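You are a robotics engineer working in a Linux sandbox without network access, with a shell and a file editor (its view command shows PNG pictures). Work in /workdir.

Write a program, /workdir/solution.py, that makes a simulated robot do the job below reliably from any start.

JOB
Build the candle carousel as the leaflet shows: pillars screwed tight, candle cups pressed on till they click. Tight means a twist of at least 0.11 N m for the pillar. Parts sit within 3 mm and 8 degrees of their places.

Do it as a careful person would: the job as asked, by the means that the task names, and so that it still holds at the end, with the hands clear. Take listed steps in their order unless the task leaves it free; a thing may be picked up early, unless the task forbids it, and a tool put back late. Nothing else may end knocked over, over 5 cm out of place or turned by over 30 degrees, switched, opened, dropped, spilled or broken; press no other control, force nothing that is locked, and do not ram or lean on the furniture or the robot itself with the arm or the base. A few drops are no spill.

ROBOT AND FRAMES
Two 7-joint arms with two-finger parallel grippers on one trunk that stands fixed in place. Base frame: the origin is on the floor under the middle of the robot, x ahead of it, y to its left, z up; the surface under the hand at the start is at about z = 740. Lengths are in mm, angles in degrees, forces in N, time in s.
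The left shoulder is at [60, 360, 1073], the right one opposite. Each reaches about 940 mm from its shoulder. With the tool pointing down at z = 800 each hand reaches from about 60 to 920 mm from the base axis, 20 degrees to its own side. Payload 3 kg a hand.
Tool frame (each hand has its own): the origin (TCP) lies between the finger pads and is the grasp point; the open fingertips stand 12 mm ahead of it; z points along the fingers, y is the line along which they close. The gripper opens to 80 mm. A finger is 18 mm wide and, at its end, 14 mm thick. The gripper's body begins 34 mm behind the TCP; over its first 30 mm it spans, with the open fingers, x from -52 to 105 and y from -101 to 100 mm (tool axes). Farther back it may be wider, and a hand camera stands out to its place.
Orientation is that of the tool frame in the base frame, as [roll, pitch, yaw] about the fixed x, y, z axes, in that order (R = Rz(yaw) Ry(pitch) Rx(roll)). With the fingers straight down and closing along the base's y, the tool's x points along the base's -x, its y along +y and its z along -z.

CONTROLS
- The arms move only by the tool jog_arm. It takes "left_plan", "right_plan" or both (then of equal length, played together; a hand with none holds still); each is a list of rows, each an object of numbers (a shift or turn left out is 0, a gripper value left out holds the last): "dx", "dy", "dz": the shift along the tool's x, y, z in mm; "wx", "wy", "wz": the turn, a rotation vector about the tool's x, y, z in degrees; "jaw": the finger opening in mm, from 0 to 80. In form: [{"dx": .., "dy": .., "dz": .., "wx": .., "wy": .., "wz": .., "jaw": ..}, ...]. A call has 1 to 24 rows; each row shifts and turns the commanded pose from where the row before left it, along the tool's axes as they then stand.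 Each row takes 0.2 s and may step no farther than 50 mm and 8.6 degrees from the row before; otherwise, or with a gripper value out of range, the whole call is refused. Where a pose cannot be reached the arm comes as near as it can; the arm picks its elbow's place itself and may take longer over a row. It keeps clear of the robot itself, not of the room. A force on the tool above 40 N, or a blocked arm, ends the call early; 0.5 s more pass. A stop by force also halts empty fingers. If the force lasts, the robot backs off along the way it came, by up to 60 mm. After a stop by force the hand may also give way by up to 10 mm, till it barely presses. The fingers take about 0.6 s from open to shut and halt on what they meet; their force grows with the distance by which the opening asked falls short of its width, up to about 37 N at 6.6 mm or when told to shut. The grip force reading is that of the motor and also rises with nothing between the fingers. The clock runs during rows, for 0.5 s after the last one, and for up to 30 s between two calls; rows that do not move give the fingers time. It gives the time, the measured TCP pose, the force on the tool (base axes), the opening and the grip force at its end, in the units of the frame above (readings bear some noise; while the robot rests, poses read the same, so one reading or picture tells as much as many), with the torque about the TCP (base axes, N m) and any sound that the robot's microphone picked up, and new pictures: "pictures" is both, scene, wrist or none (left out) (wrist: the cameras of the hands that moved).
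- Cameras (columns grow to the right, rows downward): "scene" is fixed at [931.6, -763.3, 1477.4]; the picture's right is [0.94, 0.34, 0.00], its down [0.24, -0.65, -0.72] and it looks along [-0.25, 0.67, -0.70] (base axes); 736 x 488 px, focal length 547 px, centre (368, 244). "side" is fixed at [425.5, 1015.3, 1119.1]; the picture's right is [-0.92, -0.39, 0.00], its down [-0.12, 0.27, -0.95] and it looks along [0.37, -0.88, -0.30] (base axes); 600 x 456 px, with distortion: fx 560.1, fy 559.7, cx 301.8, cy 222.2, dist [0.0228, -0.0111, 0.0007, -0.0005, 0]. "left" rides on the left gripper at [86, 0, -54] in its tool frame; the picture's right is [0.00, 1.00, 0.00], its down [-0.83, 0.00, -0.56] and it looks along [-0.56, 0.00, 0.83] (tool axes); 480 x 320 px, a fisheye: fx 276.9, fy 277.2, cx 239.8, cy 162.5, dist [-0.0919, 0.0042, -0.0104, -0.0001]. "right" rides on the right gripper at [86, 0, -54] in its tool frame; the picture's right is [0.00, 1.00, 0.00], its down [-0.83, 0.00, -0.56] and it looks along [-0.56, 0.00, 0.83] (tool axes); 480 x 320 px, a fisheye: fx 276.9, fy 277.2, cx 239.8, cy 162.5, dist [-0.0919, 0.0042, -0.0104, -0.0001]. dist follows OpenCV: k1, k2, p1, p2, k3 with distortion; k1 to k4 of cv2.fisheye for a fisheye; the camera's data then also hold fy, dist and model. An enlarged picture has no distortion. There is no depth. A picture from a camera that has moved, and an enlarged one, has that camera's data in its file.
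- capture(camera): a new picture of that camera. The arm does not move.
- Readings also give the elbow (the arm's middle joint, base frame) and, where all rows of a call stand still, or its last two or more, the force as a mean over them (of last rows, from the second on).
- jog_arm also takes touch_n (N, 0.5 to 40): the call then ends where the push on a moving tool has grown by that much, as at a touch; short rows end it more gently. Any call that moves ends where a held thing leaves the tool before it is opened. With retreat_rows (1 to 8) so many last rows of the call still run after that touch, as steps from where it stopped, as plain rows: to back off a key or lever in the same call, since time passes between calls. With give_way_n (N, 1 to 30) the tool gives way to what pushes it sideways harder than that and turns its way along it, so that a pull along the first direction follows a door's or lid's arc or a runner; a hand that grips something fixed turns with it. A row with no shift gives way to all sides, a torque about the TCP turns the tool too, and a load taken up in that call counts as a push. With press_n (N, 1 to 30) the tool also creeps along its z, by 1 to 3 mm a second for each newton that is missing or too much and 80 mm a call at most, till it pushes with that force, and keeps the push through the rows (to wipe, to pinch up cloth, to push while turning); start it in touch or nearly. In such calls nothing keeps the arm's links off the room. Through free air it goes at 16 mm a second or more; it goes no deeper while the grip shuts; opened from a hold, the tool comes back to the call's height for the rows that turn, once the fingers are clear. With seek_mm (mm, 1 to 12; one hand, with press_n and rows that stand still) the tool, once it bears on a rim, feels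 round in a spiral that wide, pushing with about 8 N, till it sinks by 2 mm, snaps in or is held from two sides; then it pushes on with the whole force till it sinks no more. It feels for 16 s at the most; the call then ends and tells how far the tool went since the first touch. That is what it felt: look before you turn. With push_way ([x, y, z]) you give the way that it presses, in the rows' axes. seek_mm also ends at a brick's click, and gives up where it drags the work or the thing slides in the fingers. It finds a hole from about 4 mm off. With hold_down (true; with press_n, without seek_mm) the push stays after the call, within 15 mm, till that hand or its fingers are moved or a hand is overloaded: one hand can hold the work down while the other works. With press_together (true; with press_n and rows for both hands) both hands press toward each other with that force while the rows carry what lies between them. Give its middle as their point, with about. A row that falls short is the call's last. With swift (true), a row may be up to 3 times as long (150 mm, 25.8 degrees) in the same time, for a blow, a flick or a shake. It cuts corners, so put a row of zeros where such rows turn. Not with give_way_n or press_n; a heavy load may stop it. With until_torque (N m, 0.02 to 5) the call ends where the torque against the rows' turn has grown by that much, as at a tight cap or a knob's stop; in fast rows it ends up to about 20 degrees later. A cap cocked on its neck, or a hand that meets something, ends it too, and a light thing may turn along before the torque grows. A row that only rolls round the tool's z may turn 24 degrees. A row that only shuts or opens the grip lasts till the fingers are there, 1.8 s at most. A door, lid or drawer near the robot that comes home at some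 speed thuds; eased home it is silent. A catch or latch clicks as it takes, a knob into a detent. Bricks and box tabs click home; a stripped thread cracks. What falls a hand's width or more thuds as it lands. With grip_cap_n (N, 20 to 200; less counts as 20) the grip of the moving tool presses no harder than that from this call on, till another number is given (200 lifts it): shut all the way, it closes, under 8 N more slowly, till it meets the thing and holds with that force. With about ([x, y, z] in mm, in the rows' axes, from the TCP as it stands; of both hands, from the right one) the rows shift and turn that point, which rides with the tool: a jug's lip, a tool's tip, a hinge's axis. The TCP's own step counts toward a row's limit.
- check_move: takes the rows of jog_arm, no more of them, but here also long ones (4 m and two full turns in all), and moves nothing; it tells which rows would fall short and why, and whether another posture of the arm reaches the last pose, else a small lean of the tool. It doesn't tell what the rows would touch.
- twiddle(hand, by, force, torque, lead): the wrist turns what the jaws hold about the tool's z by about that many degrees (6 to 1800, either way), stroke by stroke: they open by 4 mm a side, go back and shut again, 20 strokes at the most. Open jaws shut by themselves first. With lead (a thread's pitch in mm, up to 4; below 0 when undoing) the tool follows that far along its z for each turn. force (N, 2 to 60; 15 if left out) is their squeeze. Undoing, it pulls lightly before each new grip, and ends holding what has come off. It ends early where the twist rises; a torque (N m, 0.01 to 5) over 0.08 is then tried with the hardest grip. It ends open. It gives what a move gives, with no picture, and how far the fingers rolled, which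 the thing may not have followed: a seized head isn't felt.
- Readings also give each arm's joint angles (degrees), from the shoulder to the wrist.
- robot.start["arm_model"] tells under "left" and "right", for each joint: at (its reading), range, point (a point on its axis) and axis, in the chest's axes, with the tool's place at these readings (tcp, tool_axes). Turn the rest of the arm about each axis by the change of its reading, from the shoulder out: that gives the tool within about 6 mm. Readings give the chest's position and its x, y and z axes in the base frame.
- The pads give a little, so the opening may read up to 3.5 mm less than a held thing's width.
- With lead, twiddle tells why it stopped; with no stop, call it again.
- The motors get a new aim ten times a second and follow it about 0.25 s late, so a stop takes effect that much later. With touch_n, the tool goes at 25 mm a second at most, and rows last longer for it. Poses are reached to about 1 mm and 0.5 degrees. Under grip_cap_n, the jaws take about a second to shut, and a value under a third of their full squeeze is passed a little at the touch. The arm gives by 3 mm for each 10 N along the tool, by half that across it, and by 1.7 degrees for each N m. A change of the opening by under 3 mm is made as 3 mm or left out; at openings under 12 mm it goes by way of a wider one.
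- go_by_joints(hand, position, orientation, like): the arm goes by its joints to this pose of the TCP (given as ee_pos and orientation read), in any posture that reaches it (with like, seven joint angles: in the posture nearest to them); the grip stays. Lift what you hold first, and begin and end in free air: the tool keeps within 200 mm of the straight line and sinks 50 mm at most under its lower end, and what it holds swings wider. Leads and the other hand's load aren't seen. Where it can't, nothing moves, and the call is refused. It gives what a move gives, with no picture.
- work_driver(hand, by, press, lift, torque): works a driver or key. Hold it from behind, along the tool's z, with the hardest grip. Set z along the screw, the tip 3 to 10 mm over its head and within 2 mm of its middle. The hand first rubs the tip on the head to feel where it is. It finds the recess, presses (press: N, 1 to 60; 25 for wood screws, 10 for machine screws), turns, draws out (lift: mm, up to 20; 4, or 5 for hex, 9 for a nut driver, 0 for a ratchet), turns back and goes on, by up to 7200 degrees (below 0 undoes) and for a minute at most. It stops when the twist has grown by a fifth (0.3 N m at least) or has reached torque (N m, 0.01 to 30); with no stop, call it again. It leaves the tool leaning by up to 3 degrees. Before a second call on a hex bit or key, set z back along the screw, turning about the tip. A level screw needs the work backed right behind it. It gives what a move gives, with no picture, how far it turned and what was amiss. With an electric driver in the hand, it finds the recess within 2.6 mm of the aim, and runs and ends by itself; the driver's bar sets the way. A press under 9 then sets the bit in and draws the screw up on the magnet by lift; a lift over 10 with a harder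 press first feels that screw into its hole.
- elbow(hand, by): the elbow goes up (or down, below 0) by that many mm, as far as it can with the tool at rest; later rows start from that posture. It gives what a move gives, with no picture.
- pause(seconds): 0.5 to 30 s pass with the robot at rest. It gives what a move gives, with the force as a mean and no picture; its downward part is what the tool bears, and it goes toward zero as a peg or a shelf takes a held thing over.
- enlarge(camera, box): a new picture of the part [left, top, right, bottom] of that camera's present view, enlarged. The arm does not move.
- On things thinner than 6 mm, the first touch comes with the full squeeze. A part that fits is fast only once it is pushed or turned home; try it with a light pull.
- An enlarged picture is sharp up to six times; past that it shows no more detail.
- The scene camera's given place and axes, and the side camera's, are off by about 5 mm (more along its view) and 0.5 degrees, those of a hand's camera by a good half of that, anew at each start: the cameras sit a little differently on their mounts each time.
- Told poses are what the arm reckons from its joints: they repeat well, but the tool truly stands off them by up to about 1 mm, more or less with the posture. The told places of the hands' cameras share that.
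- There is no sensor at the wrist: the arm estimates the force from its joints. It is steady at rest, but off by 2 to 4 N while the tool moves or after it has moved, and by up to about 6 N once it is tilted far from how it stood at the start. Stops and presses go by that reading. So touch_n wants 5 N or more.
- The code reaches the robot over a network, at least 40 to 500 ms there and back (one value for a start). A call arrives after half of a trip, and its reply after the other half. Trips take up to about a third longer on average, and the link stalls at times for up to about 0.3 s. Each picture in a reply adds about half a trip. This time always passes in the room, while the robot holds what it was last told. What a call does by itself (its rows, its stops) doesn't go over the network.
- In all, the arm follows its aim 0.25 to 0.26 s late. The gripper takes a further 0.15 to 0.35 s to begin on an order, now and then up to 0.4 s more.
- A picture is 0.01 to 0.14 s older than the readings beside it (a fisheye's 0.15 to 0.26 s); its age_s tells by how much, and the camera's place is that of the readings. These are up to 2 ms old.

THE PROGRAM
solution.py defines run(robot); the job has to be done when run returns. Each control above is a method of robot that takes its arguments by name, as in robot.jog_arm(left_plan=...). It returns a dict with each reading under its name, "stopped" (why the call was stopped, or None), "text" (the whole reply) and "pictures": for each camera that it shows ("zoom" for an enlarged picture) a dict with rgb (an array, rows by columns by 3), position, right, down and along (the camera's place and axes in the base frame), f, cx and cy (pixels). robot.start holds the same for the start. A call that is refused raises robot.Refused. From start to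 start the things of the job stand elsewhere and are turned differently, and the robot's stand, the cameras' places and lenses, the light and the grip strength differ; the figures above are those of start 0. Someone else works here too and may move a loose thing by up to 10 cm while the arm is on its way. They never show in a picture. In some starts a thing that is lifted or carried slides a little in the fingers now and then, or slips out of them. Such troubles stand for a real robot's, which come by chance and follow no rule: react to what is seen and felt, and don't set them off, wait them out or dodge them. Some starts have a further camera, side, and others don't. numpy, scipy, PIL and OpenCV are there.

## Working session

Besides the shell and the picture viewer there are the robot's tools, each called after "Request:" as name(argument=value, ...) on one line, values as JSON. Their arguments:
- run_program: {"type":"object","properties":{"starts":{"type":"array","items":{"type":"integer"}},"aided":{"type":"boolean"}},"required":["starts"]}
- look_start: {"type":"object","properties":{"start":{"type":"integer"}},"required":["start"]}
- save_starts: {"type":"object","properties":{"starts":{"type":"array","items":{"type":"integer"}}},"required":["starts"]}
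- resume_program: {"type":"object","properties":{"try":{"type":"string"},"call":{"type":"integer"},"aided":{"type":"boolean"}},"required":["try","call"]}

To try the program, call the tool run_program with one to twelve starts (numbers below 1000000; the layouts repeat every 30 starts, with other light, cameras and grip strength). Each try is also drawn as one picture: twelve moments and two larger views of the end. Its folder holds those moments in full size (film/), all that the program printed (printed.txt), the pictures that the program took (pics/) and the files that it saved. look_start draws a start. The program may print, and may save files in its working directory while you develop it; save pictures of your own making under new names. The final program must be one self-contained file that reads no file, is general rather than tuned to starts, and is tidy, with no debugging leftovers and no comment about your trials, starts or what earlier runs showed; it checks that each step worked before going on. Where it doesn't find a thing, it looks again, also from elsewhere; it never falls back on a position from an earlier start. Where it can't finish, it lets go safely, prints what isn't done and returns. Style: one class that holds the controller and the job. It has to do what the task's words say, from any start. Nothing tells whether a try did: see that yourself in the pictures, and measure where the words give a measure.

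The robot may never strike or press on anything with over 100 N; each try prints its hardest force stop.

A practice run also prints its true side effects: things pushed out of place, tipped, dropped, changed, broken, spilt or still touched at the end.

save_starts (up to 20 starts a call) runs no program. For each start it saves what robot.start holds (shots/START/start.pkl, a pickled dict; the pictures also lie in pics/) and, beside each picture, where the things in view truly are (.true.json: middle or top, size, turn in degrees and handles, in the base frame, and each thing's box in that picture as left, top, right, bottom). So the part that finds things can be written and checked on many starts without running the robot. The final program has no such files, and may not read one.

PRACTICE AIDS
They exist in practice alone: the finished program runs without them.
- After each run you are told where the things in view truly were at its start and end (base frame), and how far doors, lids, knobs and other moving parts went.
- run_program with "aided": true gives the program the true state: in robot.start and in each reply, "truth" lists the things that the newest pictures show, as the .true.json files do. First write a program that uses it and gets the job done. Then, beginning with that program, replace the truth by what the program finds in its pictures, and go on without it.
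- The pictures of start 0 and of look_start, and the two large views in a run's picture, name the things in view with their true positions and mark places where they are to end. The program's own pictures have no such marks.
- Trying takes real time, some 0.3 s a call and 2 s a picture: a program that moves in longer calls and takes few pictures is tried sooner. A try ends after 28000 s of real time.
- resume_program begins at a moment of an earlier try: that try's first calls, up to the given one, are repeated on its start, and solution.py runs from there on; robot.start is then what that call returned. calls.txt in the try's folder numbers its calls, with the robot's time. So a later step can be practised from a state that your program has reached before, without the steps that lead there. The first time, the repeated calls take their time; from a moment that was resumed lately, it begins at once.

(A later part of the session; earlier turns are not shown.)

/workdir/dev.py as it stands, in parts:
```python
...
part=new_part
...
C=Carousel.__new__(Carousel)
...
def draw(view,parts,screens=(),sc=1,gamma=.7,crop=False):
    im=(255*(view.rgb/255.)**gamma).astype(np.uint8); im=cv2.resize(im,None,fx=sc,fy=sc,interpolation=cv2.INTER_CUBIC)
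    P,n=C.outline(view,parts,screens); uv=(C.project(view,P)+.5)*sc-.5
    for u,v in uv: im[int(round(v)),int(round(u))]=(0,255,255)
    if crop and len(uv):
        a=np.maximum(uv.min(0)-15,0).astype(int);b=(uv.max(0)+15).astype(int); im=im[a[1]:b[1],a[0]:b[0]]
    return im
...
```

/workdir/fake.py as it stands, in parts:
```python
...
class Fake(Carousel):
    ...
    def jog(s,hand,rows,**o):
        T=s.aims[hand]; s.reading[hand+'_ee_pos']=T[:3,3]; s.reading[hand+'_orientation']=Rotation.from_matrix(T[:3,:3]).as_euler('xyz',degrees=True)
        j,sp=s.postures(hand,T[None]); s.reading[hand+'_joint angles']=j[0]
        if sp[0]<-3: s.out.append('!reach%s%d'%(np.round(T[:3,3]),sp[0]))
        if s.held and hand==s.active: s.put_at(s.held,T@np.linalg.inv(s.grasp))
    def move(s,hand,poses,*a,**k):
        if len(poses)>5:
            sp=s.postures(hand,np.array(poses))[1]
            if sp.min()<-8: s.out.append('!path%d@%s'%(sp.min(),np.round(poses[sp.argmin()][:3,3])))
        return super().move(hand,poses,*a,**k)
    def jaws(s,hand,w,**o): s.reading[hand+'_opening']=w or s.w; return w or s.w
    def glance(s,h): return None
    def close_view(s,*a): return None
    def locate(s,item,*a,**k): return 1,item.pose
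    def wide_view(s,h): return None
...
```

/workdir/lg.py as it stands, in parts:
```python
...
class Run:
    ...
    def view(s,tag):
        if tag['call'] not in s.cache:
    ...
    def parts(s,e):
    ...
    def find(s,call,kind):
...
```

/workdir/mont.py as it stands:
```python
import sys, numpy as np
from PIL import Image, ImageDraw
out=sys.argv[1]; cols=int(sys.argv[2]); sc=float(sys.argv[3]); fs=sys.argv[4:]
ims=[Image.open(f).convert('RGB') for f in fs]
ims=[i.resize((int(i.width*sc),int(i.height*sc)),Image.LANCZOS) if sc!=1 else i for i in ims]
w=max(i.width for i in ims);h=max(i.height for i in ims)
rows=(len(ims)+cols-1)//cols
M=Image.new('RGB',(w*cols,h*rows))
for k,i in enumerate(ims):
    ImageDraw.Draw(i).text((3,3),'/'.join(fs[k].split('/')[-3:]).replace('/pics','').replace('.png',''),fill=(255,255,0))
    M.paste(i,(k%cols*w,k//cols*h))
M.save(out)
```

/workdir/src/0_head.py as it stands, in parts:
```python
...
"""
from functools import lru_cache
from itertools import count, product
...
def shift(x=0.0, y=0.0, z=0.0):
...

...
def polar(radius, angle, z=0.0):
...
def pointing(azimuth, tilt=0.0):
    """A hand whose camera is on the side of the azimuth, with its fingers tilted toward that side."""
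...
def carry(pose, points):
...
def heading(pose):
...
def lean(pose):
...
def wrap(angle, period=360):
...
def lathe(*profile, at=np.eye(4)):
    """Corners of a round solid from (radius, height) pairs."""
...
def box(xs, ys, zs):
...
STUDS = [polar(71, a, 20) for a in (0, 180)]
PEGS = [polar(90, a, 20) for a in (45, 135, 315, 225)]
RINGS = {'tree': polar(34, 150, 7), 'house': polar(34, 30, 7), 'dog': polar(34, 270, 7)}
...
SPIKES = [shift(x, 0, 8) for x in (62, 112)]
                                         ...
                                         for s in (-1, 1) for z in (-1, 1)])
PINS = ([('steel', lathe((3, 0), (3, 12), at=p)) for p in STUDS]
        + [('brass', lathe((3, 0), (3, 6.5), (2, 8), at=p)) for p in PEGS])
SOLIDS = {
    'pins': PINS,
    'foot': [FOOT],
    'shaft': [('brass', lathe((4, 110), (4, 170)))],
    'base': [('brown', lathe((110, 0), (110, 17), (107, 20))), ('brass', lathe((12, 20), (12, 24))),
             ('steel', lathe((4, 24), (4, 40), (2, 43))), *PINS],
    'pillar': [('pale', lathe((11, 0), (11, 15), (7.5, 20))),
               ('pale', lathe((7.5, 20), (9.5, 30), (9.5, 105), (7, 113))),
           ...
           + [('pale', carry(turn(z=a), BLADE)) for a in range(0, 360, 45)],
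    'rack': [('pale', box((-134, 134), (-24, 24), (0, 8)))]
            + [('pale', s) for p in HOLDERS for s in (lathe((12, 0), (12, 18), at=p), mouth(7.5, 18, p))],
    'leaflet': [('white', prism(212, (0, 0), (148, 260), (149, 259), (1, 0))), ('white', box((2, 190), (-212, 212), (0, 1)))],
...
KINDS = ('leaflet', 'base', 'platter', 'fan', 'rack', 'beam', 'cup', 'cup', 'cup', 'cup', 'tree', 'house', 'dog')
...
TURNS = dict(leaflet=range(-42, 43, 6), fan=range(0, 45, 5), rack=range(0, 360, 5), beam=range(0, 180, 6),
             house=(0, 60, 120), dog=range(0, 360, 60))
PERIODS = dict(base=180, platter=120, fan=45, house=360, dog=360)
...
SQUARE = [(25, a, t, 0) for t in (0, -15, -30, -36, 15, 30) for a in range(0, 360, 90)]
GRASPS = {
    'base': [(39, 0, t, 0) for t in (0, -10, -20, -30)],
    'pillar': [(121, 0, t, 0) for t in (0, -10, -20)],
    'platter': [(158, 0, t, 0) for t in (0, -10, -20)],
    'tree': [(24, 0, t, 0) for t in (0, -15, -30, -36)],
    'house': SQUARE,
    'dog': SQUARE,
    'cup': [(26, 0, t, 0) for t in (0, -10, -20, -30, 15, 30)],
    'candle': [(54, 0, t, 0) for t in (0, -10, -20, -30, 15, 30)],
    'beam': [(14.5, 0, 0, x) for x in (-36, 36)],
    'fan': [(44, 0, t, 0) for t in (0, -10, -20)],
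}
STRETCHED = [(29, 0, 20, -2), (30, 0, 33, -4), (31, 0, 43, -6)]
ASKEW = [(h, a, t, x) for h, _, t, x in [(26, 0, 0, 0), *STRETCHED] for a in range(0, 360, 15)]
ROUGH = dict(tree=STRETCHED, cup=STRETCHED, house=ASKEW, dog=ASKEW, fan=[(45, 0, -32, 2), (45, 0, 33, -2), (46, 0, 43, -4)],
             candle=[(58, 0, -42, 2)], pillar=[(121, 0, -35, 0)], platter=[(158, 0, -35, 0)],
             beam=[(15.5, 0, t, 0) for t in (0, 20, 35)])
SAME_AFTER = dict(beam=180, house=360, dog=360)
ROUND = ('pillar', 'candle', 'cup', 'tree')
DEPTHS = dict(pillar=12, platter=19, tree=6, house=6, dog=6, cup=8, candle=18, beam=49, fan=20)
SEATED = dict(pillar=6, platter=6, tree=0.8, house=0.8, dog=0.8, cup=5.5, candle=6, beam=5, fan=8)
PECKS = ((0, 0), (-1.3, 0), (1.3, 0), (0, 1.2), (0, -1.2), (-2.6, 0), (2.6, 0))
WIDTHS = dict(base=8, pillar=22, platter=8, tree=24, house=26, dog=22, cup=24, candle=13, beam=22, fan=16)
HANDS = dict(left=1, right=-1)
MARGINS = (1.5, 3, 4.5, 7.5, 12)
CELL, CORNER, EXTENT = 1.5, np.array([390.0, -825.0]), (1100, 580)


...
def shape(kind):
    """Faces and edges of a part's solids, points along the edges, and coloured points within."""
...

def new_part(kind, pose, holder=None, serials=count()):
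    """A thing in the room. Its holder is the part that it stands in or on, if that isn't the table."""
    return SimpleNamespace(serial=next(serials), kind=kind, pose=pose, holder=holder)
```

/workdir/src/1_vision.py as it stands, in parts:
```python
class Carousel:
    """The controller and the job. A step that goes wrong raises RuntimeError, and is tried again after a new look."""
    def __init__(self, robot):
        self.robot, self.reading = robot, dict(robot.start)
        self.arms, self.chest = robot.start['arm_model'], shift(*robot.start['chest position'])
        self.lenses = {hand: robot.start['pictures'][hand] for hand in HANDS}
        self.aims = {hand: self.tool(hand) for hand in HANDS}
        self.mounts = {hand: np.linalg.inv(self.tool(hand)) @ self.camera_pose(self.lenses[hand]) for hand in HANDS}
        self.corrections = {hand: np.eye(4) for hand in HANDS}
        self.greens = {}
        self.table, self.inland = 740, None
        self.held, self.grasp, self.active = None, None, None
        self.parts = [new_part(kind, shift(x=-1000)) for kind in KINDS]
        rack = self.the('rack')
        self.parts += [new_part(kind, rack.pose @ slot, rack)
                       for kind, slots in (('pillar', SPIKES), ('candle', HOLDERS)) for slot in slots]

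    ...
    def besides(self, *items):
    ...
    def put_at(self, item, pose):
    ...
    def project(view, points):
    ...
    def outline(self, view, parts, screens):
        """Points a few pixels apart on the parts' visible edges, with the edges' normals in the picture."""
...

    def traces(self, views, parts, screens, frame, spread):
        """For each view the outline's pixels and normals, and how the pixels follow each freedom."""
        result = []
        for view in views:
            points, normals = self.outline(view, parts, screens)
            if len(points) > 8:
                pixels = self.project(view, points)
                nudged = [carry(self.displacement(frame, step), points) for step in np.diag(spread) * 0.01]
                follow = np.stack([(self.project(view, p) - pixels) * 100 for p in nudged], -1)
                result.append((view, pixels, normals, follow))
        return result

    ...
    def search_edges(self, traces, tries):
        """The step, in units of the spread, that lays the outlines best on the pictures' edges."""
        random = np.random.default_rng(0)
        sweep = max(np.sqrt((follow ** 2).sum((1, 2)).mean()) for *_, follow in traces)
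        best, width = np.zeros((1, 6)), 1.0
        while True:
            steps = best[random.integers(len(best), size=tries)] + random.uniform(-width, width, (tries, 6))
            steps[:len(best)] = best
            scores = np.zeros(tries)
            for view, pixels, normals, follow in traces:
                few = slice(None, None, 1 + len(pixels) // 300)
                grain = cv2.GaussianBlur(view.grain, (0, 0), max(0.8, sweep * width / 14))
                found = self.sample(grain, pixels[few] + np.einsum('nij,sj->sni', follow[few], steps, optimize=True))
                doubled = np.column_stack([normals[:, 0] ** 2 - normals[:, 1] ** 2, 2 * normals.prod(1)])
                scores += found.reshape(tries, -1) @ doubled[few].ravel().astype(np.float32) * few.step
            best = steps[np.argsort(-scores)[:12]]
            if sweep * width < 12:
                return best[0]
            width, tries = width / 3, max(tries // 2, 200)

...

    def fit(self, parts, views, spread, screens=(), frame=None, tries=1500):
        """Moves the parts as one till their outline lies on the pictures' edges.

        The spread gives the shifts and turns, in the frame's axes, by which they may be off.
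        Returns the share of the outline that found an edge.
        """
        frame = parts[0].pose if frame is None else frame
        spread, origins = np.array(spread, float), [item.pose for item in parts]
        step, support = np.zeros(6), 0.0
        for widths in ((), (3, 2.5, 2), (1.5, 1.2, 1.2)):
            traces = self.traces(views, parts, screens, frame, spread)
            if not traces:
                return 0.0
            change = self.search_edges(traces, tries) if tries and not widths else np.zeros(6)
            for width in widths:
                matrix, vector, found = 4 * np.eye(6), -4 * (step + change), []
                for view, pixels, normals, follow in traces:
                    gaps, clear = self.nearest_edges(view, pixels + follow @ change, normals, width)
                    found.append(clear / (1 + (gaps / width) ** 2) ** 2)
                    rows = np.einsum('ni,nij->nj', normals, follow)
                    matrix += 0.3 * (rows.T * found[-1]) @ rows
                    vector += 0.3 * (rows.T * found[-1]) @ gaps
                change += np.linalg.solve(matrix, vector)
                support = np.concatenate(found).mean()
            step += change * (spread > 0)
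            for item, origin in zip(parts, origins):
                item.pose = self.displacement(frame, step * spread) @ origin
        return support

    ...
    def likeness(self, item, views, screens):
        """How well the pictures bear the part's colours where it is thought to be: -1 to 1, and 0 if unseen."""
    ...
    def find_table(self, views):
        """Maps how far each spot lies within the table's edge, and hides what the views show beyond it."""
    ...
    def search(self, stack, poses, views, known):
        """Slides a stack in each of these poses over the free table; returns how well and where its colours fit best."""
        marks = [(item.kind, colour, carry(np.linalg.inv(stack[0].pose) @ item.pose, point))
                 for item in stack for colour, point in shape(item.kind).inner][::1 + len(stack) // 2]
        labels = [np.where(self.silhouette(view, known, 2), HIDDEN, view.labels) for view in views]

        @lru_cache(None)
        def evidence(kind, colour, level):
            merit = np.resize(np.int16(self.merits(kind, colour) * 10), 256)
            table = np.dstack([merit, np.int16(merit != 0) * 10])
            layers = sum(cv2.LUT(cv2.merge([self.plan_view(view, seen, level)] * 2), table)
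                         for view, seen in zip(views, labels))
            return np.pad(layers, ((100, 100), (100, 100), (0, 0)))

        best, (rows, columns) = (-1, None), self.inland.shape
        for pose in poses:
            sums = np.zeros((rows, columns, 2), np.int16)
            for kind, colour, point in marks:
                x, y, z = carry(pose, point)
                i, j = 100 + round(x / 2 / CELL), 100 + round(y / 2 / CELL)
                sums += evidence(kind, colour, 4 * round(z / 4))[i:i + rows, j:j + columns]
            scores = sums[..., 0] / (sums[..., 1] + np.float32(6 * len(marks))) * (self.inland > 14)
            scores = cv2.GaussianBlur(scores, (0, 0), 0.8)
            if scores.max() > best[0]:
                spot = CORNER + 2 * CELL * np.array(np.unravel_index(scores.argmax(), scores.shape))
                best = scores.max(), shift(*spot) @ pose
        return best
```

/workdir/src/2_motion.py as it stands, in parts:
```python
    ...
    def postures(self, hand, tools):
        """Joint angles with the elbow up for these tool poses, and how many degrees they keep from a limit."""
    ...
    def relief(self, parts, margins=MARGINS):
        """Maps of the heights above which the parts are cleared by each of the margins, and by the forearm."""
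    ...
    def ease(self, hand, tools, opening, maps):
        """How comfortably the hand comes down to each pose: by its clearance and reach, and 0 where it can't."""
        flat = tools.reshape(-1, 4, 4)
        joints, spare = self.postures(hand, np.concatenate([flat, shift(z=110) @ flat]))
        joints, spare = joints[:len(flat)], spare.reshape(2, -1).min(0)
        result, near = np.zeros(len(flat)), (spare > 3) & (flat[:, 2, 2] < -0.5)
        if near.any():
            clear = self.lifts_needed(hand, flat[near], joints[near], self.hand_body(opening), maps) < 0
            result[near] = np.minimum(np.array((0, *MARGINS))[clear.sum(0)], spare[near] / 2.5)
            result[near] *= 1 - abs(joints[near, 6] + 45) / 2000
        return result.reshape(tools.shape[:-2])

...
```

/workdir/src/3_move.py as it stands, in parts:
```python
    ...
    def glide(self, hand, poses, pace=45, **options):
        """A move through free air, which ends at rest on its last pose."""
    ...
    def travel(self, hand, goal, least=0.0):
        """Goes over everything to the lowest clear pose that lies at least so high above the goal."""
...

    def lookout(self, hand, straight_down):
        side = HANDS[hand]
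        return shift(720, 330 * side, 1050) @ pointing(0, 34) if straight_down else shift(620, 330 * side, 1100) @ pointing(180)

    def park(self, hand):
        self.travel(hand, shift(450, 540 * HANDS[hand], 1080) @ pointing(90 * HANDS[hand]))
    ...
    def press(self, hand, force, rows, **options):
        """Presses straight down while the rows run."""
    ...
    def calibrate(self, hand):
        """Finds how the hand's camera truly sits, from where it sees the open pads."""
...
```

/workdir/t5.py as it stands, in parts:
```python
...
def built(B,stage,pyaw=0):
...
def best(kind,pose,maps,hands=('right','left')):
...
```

View /workdir/pics/m0.png

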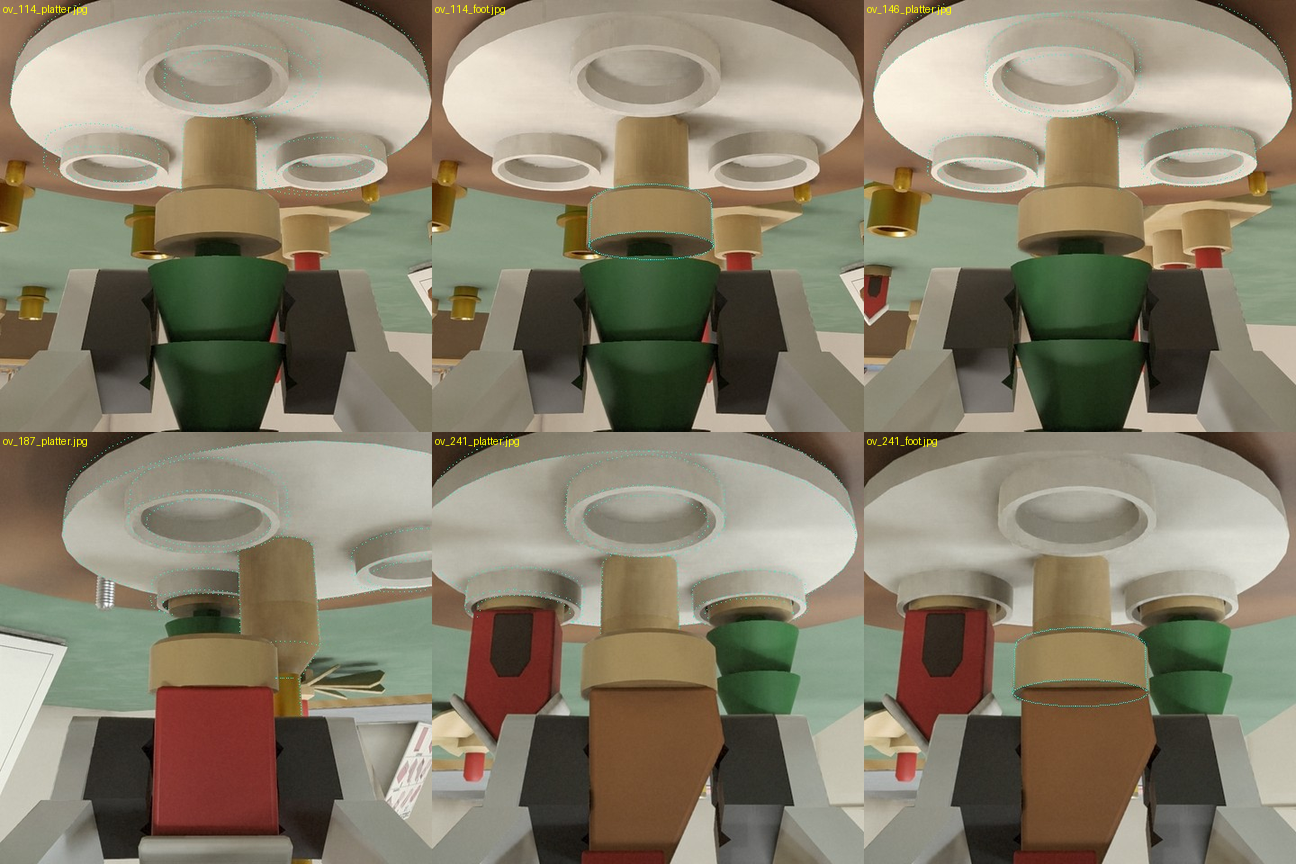

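```bash
cd /workdir; cat > t9.py <<'E'
from lg import *
R=Run('018_start114')
e=R.find(78,'pillar'); v=R.view(e['views'][-1]); P=R.parts(e); rack=[p for p in P.values() if p.kind=='rack'][0]
SOLIDS['rack']=SOLIDS['rack']+[('pale',lathe((2.5,0),(2.5,12),at=p)) for p in SPIKES]; shape.cache_clear()
pil=[p for p in P.values() if p.holder is rack]
print(C.fit([rack],[v],(3,3,0,0,0,1),pil))
a=draw(v,[rack],pil,sc=4); c=C.project(v,carry(rack.pose,[(62,0,15)]))[0]*4; c=c.astype(int)
e=R.find(81,'pillar'); v2=R.view(e['views'][-1]); print(C.fit([rack],[v2],(3,3,0,0,0,1),pil)); b=draw(v2,[rack],pil,sc=2)
cv2.imwrite('pics/m1.png',a[max(0,c[1]-300):c[1]+300,max(0,c[0]-300):c[0]+300,::-1]); cv2.imwrite('pics/m2.png',b[:600,:,::-1])
E
python3 t9.py; python3 mont.py pics/m0.png 2 1 pics/m1.png pics/m2.png
```

```text
0.3741438125304319
0.3574609874147018
```

View /workdir/pics/m0.png

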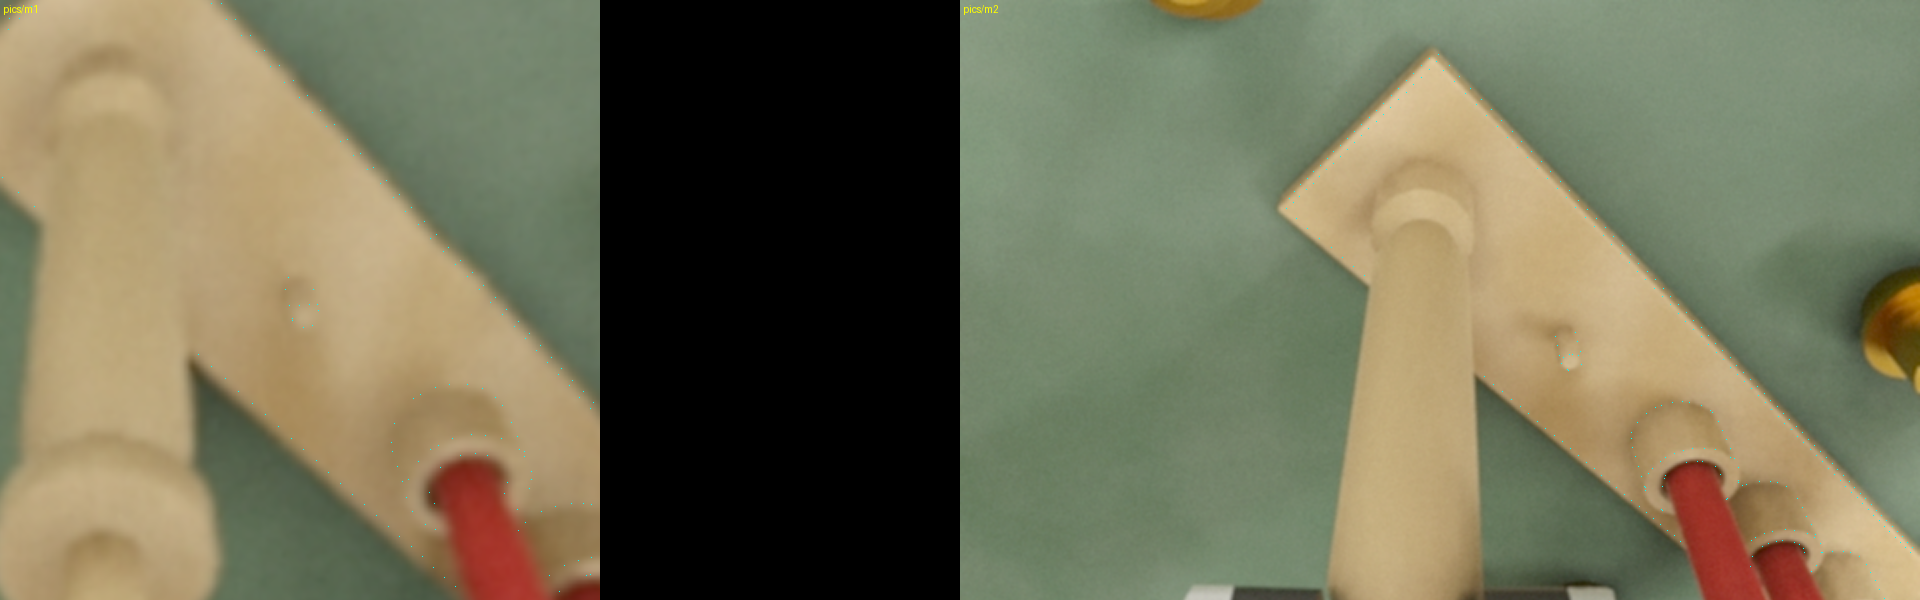

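```bash
cd /workdir; python3 - <<'E'
def sub(f,a,b):
    s=open(f).read(); assert s.count(a)==1,(f,a,s.count(a)); open(f,'w').write(s.replace(a,b))
def between(f,a,b,new):
    s=open(f).read(); i=s.index(a); j=s.index(b,i) if b else len(s); open(f,'w').write(s[:i]+new+s[j:])
H,V,M,MV,J=['src/%s.py'%n for n in('0_head','1_vision','2_motion','3_move','4_job')]
between(H,"PINS = (","    'pillar': [",'''SOLIDS = {
    'base': [('brown', lathe((110, 0), (110, 17), (107, 20))), ('brass', lathe((12, 20), (12, 24))),
             ('steel', lathe((4, 24), (4, 40), (2, 43)))]
            + [('steel', lathe((3, 0), (3, 12), at=p)) for p in STUDS]
            + [('brass', lathe((3, 0), (3, 6.5), (2, 8), at=p)) for p in PEGS],
''')
sub(H,"""    'rack': [('pale', box((-134, 134), (-24, 24), (0, 8)))]
""","""    'rack': [('pale', box((-134, 134), (-24, 24), (0, 8)))] + [('pale', lathe((2.3, 0), (2.3, 12), at=p)) for p in SPIKES]
""")
between(H,"GRASPS = {","HANDS = ",'''GRASPS = {
    'base': [(38, 0, t, 0) for t in (0, -10, -20, -30)],
    'pillar': [(117, 0, t, 0) for t in (0, -10, -20)],
    'platter': [(148, 0, 0, 0)] + [(152, 0, t, 0) for t in (-10, -20)],
    'tree': [(24, 0, t, 0) for t in (0, -15, -30, -36)],
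    'house': SQUARE,
    'dog': SQUARE,
    'cup': [(24.5, 0, 0, 0)] + [(26.5, 0, t, 0) for t in (-10, -20, -30, 15, 30)],
    'candle': [(51, 0, t, 0) for t in (0, -10)] + [(54, 0, t, 0) for t in (-20, -30, 15, 30)],
    'beam': [(14, 0, 0, x) for x in (-36, 36)],
    'fan': [(43, 0, 0, 0)] + [(44.5, 0, t, 0) for t in (-10, -20)],
}
STRETCHED = [(25, 0, t, 0) for t in (20, 33, 43)] + [(26, 0, 43, -6)]
ASKEW = [(h, a, t, x) for h, _, t, x in [(25, 0, 0, 0), *STRETCHED] for a in range(0, 360, 15)]
ROUGH = dict(tree=STRETCHED, cup=[(27.5, 0, 43, x) for x in (0, -5)], house=ASKEW, dog=ASKEW,
             fan=[(45, 0, -32, 2), (45, 0, 33, -2), (46, 0, 43, -4)], candle=[(58, 0, -42, 2)],
             pillar=[(121, 0, -35, 0)], platter=[(158, 0, -35, 0)], beam=[(15.5, 0, t, 0) for t in (0, 20, 35)])
SAME_AFTER = dict(beam=180, house=360, dog=360)
# Where along its axis a part that has fallen over is taken.
WAISTS = dict(pillar=118, candle=55, tree=23, house=23, dog=23, cup=19, platter=100)
# How deep each part goes into or over its seat, how high it may stop and still have entered, and how wide it is held.
DEPTHS = dict(pillar=12, platter=19, tree=6, house=6, dog=6, cup=8, candle=18, beam=49, fan=18)
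ENTERED = dict(pillar=7, platter=6, tree=3, house=3, dog=3, cup=5, candle=6, beam=4, fan=6)
WIDTHS = dict(base=8, pillar=22, platter=8, tree=24, house=26, dog=22, cup=24, candle=13, beam=22, fan=16)
# Shifts, toward the hand's camera and across, for one try after another at a seat.
PECKS = ((0, 0), (-1.3, 0), (1.3, 0), (0, 1.2), (0, -1.2), (-2.6, 0), (2.6, 0))
''')
between(H,"def new_part(",None,'''def resting(kind, attitude):
    """The pose in which a part, turned like this, rests on z = 0 with its middle over the origin."""
    form = shape(kind)
    return shift(*-carry(attitude, form.middle)[:2], -carry(attitude, form.corners)[:, 2].min()) @ attitude


def fallen_poses(kind):
    """The ways in which a part comes to rest when it has fallen over, each in all its turns."""
    centre = np.mean([point for colour, point in shape(kind).inner if colour != 'table'], 0)
    for face in range(0, 360, 90 if kind in SAME_AFTER else 360):
        lying = min((resting(kind, turn(y=slant) @ turn(z=face)) for slant in range(84, 108)),
                    key=lambda pose: carry(pose, centre)[2])
        yield [turn(z=angle) @ lying for angle in range(0, 360, 6 if shape(kind).radius > 35 else 15)]
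    if kind == 'cup':
        yield [resting(kind, turn(y=180))]


def new_part(kind, pose, holder=None, serials=count()):
    """A thing in the room. Its holder is the part that it stands in or on, if that isn't the table."""
    return SimpleNamespace(serial=next(serials), kind=kind, pose=pose, holder=holder, fast=False, doubtful=False)


''')
sub(V,'''        self.greens = {}
        self.table, self.inland = 740, None
        self.held, self.grasp, self.active = None, None, None
        self.parts = [new_part(kind, shift(x=-1000)) for kind in KINDS]
''','''        self.greens, self.surveys = {}, 0
        self.table, self.inland, self.site = 740, None, None
        self.active, self.held, self.grasp, self.origin, self.opened = None, None, None, None, 80
        self.parts = [new_part(kind, NOWHERE) for kind in KINDS]
''')
sub(H,"MARGINS = (","NOWHERE = shift(x=-1000)\nMARGINS = (")
sub(V,"def traces(self, views, parts, screens, frame, spread):","def traces(self, views, parts, screens, frame, spread, focus):")
sub(V,'''            points, normals = self.outline(view, parts, screens)
''','''            points, normals = self.outline(view, parts, screens)
            if focus:
                wanted = focus(carry(np.linalg.inv(parts[0].pose), points))
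                points, normals = points[wanted], normals[wanted]
''')
sub(V,"def fit(self, parts, views, spread, screens=(), frame=None, tries=1500):","def fit(self, parts, views, spread, screens, frame, tries=1500, focus=None):")
sub(V,'''        The spread gives the shifts and turns, in the frame's axes, by which they may be off.
        Returns the share of the outline that found an edge.
        """
        frame = parts[0].pose if frame is None else frame
''','''        The spread gives the shifts and turns, in the frame's axes, by which they may be off. The focus tells which
        points, in the first part's frame, count. Returns the share of the outline that found an edge.
        """
''')
sub(V,"traces = self.traces(views, parts, screens, frame, spread)","traces = self.traces(views, parts, screens, frame, spread, focus)")
sub(M,"(flat[:, 2, 2] < -0.5)","(flat[:, 2, 2] < -0.48)")
sub(MV,'''    def lookout(self, hand, straight_down):
        side = HANDS[hand]
        return shift(720, 330 * side, 1050) @ pointing(0, 34) if straight_down else shift(620, 330 * side, 1100) @ pointing(180)
''','''    def lookout(self, hand, straight_down):
        """Where a hand looks over the table from. Each survey looks from other places than the one before."""
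        side = HANDS[hand] * (330, 240, 420)[self.surveys % 3]
        return shift(720, side, 1050) @ pointing(0, 34) if straight_down else shift(620, side, 1100) @ pointing(180)
''')
between(MV,"    def locate(",None,'''    def locate(self, item, views, spread, frame=None, starts=(np.eye(4),), focus=None):
        """Fits a part, with what is fast on it, from the best of these first steps. Returns the support and the pose."""
        body, options = [item] + [other for other in self.parts if other.holder is item and other.fast], []
        frame = shift(*carry(item.pose, shape(item.kind).middle)) if frame is None else frame
        for start in starts:
            trial = [new_part(other.kind, frame @ start @ np.linalg.inv(frame) @ other.pose) for other in body]
            support = self.fit(trial, views, spread, self.besides(*body), frame @ start, 1500 // len(starts) + 200, focus)
            options.append((support, trial[0].pose if support > 0.06 else item.pose))
        return max(options, key=lambda option: option[0])

    def measure(self, item, *details, **options):
        """Locates a part and notes its pose. What stands on it goes along."""
        support, pose = self.locate(item, *details, **options)
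        self.put_at(item, pose)
        return support

    def orient(self, item, views, within=180, off=6):
        """Finds where a part is and how it is turned, within so many mm and degrees of what is thought."""
        within = min(within, PERIODS[item.kind] // 2)
        starts = [turn(z=angle) for angle in range(-within, within + 1, 9 if item.kind == 'base' else 15)]
        if item.kind == 'base':
            support = self.measure(item, views, (off, off, 0, 0, 0, 0))
            self.measure(item, views, (1, 1, 0, 0, 0, 6), starts=starts, focus=lambda points: points[:, 2] > 20.5)
            return support
        self.measure(item, views, (off, off, 0, 0, 0, 10), starts=starts)
        return self.measure(item, views, (2, 2, 0, 0, 0, 8))

    def seen(self, item, views):
        return self.likeness(item, views, self.besides(item))

    def glance(self, hand):
        """A wide view, in which every part has to stand where it is thought to."""
        view = self.wide_view(hand)
        for item in self.besides(self.held):
            if np.linalg.norm((item.pose - view.camera)[:3, 3]) < 400 and self.seen(item, [view]) < -0.25:
                item.doubtful = True
                raise RuntimeError(f'the {item.kind} is no longer where it was')
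        return view

    def survey(self):
        """Looks over the table from four places, and finds whatever is not where it was."""
        views, self.surveys = [], self.surveys + (self.inland is not None)
        for straight_down, hand in product((False, True), sorted(HANDS, key=lambda hand: hand != self.active)):
            self.travel(hand, self.lookout(hand, straight_down))
            if hand not in self.greens:
                self.calibrate(hand)
            views.append(self.wide_view(hand))
        self.active = None
        self.find_table(views)
        for item in self.parts:
            item.doubtful |= not item.holder and self.seen(item, views) < 0.25
        for item in sorted(self.parts, key=lambda item: item.holder is not None):
            if not item.fast and (item.doubtful or item.holder and self.seen(item, views) < -0.05):
                self.find(item, views)
            elif not item.holder:
                self.measure(item, views, (6, 6, 0, 0, 0, 4))
            item.doubtful = False

    def find(self, item, views):
        """Searches the table for a part. One that was seen before may also still be there, or have fallen over."""
        stack, before = self.stack(item), item.pose
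        known = self.besides(*stack, *(upper for other in self.parts if other.doubtful for upper in self.stack(other)))
        families = [[turn(z=angle) for angle in TURNS.get(item.kind, range(0, 360, 6) if len(stack) > 1 else (0,))]]
        if self.surveys and item.kind in WAISTS and len(stack) == 1:
            families += fallen_poses(item.kind)
        options = []
        for pose in [before] + [self.search(stack, shift(z=self.table) @ poses, views, known) for poses in families]:
            self.put_at(item, pose)
            support = self.measure(item, views, (25, 25, 0, 0, 0, 5) if item.kind == 'leaflet' else (7, 7, 0, 0, 0, 7))
            options.append((self.seen(item, views) + support + 0.1 * (pose is before), item.pose, pose is before))
        score, pose, stayed = max(options, key=lambda option: option[0])
        self.put_at(item, pose if score > 0.4 else before)
        if score <= 0.4:
            raise RuntimeError(f'the {item.kind} is not to be seen')
        item.holder = item.holder if stayed else None
        if item.kind in PERIODS and not item.holder and lean(pose) < 45:
            hand = 'left' if pose[1, 3] > 0 else 'right'
            self.orient(item, [self.close_view(hand, carry(pose, shape(item.kind).corners))], 180 if len(stack) == 1 else 18)
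''')
sub(V,'''returns how well and where its colours fit best."""''','''returns the pose in which its colours fit best."""''')
sub(V,"        return best\n","        return best[1]\n")
E
cat > src/4_job.py <<'E'

    # ------------------------------------------------------------------ choosing

    @staticmethod
    def gape(item, rough=False):
        """How wide the fingers open round a part."""
        return WIDTHS[item.kind] + 9 + 7 * (lean(item.pose) > 45 or rough and item.kind in ('house', 'dog'))

    def eases(self, item, pose, maps, rough=True):
        """For each hand, way to hold the part and like turn of it: how easily it is held at this pose."""
        tools = pose @ self.grasps(item.kind)
        eases, ways = np.zeros((2, *tools.shape[:2])), len(GRASPS[item.kind])
        eases[:, :ways] = [self.ease(hand, tools[:ways], self.gape(item), maps) for hand in HANDS]
        if rough and item.kind in ROUGH:
            eases[:, ways:] = [self.ease(hand, tools[ways:], self.gape(item, True), maps) for hand in HANDS]
        return eases * (eases > 2.5)

    def pair(self, item, take, leave):
        """The best hold that suits both ends: its score, hand and grasp, and the like turn that the part ends with."""
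        grasps, ends = self.grasps(item.kind), np.array([take.max(2), leave.max(2)])
        tilts, rough = np.degrees(np.arcsin(grasps[:, 0, 2, 0])), np.arange(len(grasps)) >= len(GRASPS[item.kind])
        shallow = (grasps[:, 0, :2, 3] * grasps[:, 0, :2, 2]).sum(1) < -3
        scores = 10 + np.minimum(ends.min(0), 7) + 0.1 * ends.sum(0) - 0.08 * abs(tilts) - 1.5 * (tilts > 1)
        scores = (scores - 3 * rough - 2 * shallow) * (ends.min(0) > 0)
        hand, way = np.unravel_index(scores.argmax(), scores.shape)
        grasp, other = (grasps[way, end[hand, way].argmax()] for end in (take, leave))
        return SimpleNamespace(score=scores.max(), hand=list(HANDS)[hand], grasp=grasp, rough=rough[way],
                               turn=other @ np.linalg.inv(grasp))

    def plan(self, item, goal):
        maps = self.relief(self.besides(item))
        return self.pair(item, self.eases(item, item.pose, maps, False), self.eases(item, goal, maps, False))

    def free_spots(self, item, hands, avoid=()):
        """Places on the table, within reach of these hands, to set a part down on: the roomiest near it first."""
        taken = self.relief(self.besides(item))[0] > self.table + 3
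        room = cv2.distanceTransform(np.uint8(~taken), cv2.DIST_L2, 5)[::2, ::2] * CELL
        spots = CORNER + 2 * CELL * np.moveaxis(np.indices(room.shape), 0, -1)

        def distance(point):
            return np.linalg.norm(spots - point[:2], axis=2)

        for pose in (self.the('base').pose, self.site, *avoid):
            room = np.minimum(room, distance(pose[:3, 3]) - 165)
        extent = carry(resting(item.kind, item.pose), shape(item.kind).corners)
        room = np.minimum(room, self.inland + 10) - np.linalg.norm(extent[:, :2], axis=1).max()
        stretch = np.max([distance(np.array([60, 360 * HANDS[hand]])) for hand in hands], 0)
        scores = np.minimum(room, 75) - 0.08 * distance(item.pose[:3, 3]) - 0.4 * np.maximum(stretch - 650, 0)
        scores[(room < 20) | (stretch > 790)] = -np.inf
        for _ in range(8):
            spot = spots.reshape(-1, 2)[scores.argmax()]
            if np.isfinite(scores.max()):
                yield shift(*spot, self.table)
            scores[distance(spot) < 80] = -np.inf

    def roomy_pose(self, item, hand, grasp, attitudes, maps, angles=range(0, 360, 15)):
        """A pose on a free spot at which this hand can leave the part in one of these attitudes, and how easily."""
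        for spot in self.free_spots(item, [hand]):
            poses = np.array([spot @ turn(z=angle) @ resting(item.kind, attitude) for attitude in attitudes for angle in angles])
            eases = self.ease(hand, poses @ grasp, self.gape(item), maps)
            if eases.max() > 2.5:
                scores = np.where(eases > 2.5, eases - 0.3 * np.array([lean(pose) for pose in poses]), -np.inf)
                return poses[scores.argmax()], scores.max()
        return None, -np.inf

    def set_aside(self, item, goal=None, avoid=()):
        """Puts a part down on a free spot; if a goal is given, so that it can be taken from there to the goal."""
        maps = self.relief(self.besides(item))
        take = self.eases(item, item.pose, maps)
        leave = take if goal is None else self.eases(item, goal, maps, False)
        if not take.any() or not leave.any():
            return False
        hands = [hand for hand, *ends in zip(HANDS, take, leave) if all(end.any() for end in ends)][-1:] or HANDS
        for spot in self.free_spots(item, hands, avoid):
            options = []
            for angle in range(0, SAME_AFTER.get(item.kind, 15), 30):
                between = self.eases(item, spot @ turn(z=angle), maps)
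                first, second = self.pair(item, take, between), self.pair(item, between, between if goal is None else leave)
                options.append((first.score * second.score, first, spot @ turn(z=angle) @ first.turn))
            score, first, pose = max(options, key=lambda option: option[0])
            if score > 0:
                self.pick(item, first)
                self.set_down(pose, heading(pose @ first.grasp))
                if item.kind in ('house', 'dog'):
                    self.orient(item, [self.close_view(first.hand, carry(item.pose, shape(item.kind).corners))], 30, 3)
                return True
        return False

    def make_way(self, item, goal):
        """Sets aside one of the fewest loose parts that keep the hand from this one or from its goal."""
        loose = [other for other in self.besides(item) if self.is_loose(other)]
        for pose, rough in ((goal, False), (item.pose, True)):
            if not self.eases(item, pose, self.relief(self.besides(item)), rough).any():
                near = [other for other in loose if np.linalg.norm((other.pose - pose)[:2, 3]) < 330]
                eases = self.eases(item, pose, self.relief(self.besides(item, *loose)), rough)
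                blocks = np.array([self.eases(item, pose, self.relief([other]), rough).ravel() == 0 for other in near])
                if near and eases.any():
                    way = np.argmin(np.where(eases.ravel() > 0, blocks.sum(0) - eases.ravel() / 20, np.inf))
                    hand = (pose @ self.grasps(item.kind)).reshape(-1, 4, 4)[way % eases[0].size]
                    return any(self.set_aside(other, avoid=(hand, hand @ shift(z=-170)))
                               for other, blocking in zip(near, blocks[:, way]) if blocking)
        return False

    def is_loose(self, item):
        return item.kind in GRASPS and item not in self.stack(self.the('base'))

    def stand_up(self, item):
        """Takes a fallen part across its axis and swings it upright; failing that, lays it so that this can be done."""
        maps, slant = self.relief(self.besides(item)), lean(item.pose)
        waist = (item.pose @ shift(z=WAISTS[item.kind]))[:3, 3]
        waist[2] = max(waist[2], self.table + 16.5)
        sides = range(0, 360, 30) if slant > 150 else [np.degrees(np.arctan2(item.pose[1, 2], item.pose[0, 2]))]
        options = []
        for hand, side, flip, tilt in product(HANDS, sides, (0, 180), (48, 38, 0, -31)):
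            tool, level = shift(*waist) @ pointing(side + flip, tilt), turn(z=-side) @ item.pose
            take, grasp = self.ease(hand, tool[None], self.gape(item), maps)[0], np.linalg.inv(item.pose) @ tool
            if take > 2.5:
                swings = [turn(y=end - slant) @ level for end in ((100,) if slant > 150 else (0, 6, 12, 18))]
                pose, leave = self.roomy_pose(item, hand, grasp, swings, maps)
                if pose is None:
                    pose, leave = self.roomy_pose(item, hand, grasp, [level], maps, (160, 180, 200))
                options.append((leave + take / 2, pose, SimpleNamespace(hand=hand, grasp=grasp, rough=False)))
        _, pose, plan = max(options, key=lambda option: option[0], default=(0, None, None))
        if pose is None:
            raise RuntimeError(f'the fallen {item.kind} cannot be taken up')
        self.pick(item, plan)
        self.set_down(pose, heading(pose @ plan.grasp))
        item.doubtful = True
        self.put_at(item, shift(*pose[:2, 3], self.table) if lean(pose) < 45 else pose)

    # ------------------------------------------------------------------ handling

    def inspect(self, item):
        """Looks at a figure from two sides, to tell its front from its back."""
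        ways = list(product(HANDS, (60, 110, 170)))
        tools = np.array([[shift(*item.pose[:3, 3]) @ polar(back, angle, 125) @ pointing(angle, -10)
                           for angle in range(0, 360, 15)] for _, back in ways])
        maps = self.relief(self.parts)
        eases = np.array([self.ease(hand, row, 60, maps) * (1 - back / 400) for (hand, back), row in zip(ways, tools)])
        both = np.minimum(eases, np.roll(eases, -4, 1))
        k, first = np.unravel_index(both.argmax(), both.shape)
        hand, views = ways[k][0], []
        self.use(hand)
        for tool in np.roll(tools[k], -first, 0)[[0, 4]]:
            self.travel(hand, tool)
            self.measure(item, [self.glance(hand)], (6, 6, 0, 0, 0, 10))
            views.append(self.close_view(hand, carry(item.pose, shape(item.kind).corners)))
        if self.orient(item, views) < 0.15:
            item.doubtful = True
            raise RuntimeError(f'the {item.kind} does not look as it should')

    def pick(self, item, plan, rise=30):
        hand, self.opened = plan.hand, self.gape(item, plan.rough)
        self.use(hand)
        self.jaws(hand, self.opened)
        self.travel(hand, item.pose @ plan.grasp, 55)
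        view, item.doubtful = self.glance(hand), True
        turns = 12 if lean(item.pose) > 45 else 5 * (item.kind in (*SAME_AFTER, 'platter', 'fan'))
        if self.measure(item, [view], (7, 7, 0, 0, 0, turns)) < 0.12 or self.seen(item, [view]) < 0.1:
            raise RuntimeError(f'the {item.kind} is not where it was')
        tool = item.pose @ plan.grasp
        self.glide(hand, [shift(z=(self.aims[hand] - tool)[2, 3]) @ tool, tool], 8, touch_n=9)
        if not 0.45 * WIDTHS[item.kind] < self.jaws(hand, 0) < self.opened - 3:
            raise RuntimeError(f'the fingers missed the {item.kind}')
        self.held, self.origin, item.holder, item.doubtful = item, (item.pose, item.holder), None, False
        self.grasp = np.linalg.inv(item.pose) @ self.tool(hand)
        if plan.rough and item.kind in ('house', 'dog'):
            self.orient(item, [self.close_view(hand, carry(item.pose, shape(item.kind).corners))], 45, 3)
            self.grasp = np.linalg.inv(item.pose) @ self.tool(hand)
        if rise:
            self.lift(rise)
        self.measure_held(self.wide_view(hand))

    def measure_held(self, view, slides=True):
        """Finds how the part sits in the fingers, which it may have slid and swung in."""
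        item, tool = self.held, self.tool(self.active)
        if self.reading[self.active + '_opening'] < 3:
            raise RuntimeError(f'the {item.kind} has slipped out of the fingers')
        frame, before = shift(*tool[:3, 3]) @ turn(z=heading(tool)), item.pose
        turns = 5 * (item.kind in (*SAME_AFTER, 'platter', 'fan') or lean(item.pose) > 45)
        support, pose = self.locate(item, [view], (3, 2, 0, 0, 0, turns), frame)
        if slides and item.kind != 'base':
            self.put_at(item, pose)
            self.measure(item, [view], (7, 1, 5, 0, 12, 0), frame, [shift(z=z) for z in (0, -8, -16, -24)])
            better = self.measure(item, [view], (2, 1, 2, 0, 4, turns), frame) > support + 0.08
            corners = shape(item.kind).corners
            if better and np.linalg.norm(carry(item.pose, corners) - carry(pose, corners), axis=1).max() > 4:
                pose = item.pose
        self.put_at(item, pose)
        self.grasp = np.linalg.inv(pose) @ tool

    def lift(self, height):
        self.glide(self.active, [shift(z=height) @ self.aims[self.active]], 5 + height / 8)

    def touch_down(self, goal):
        """Lowers the held part till it bears."""
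        tool = goal @ self.grasp
        if not self.move(self.active, [shift(z=5) @ tool], 2.5, touch_n=6):
            self.move(self.active, [shift(z=-3) @ tool], 1, touch_n=6)
        if self.reading[self.active + '_opening'] < 3:
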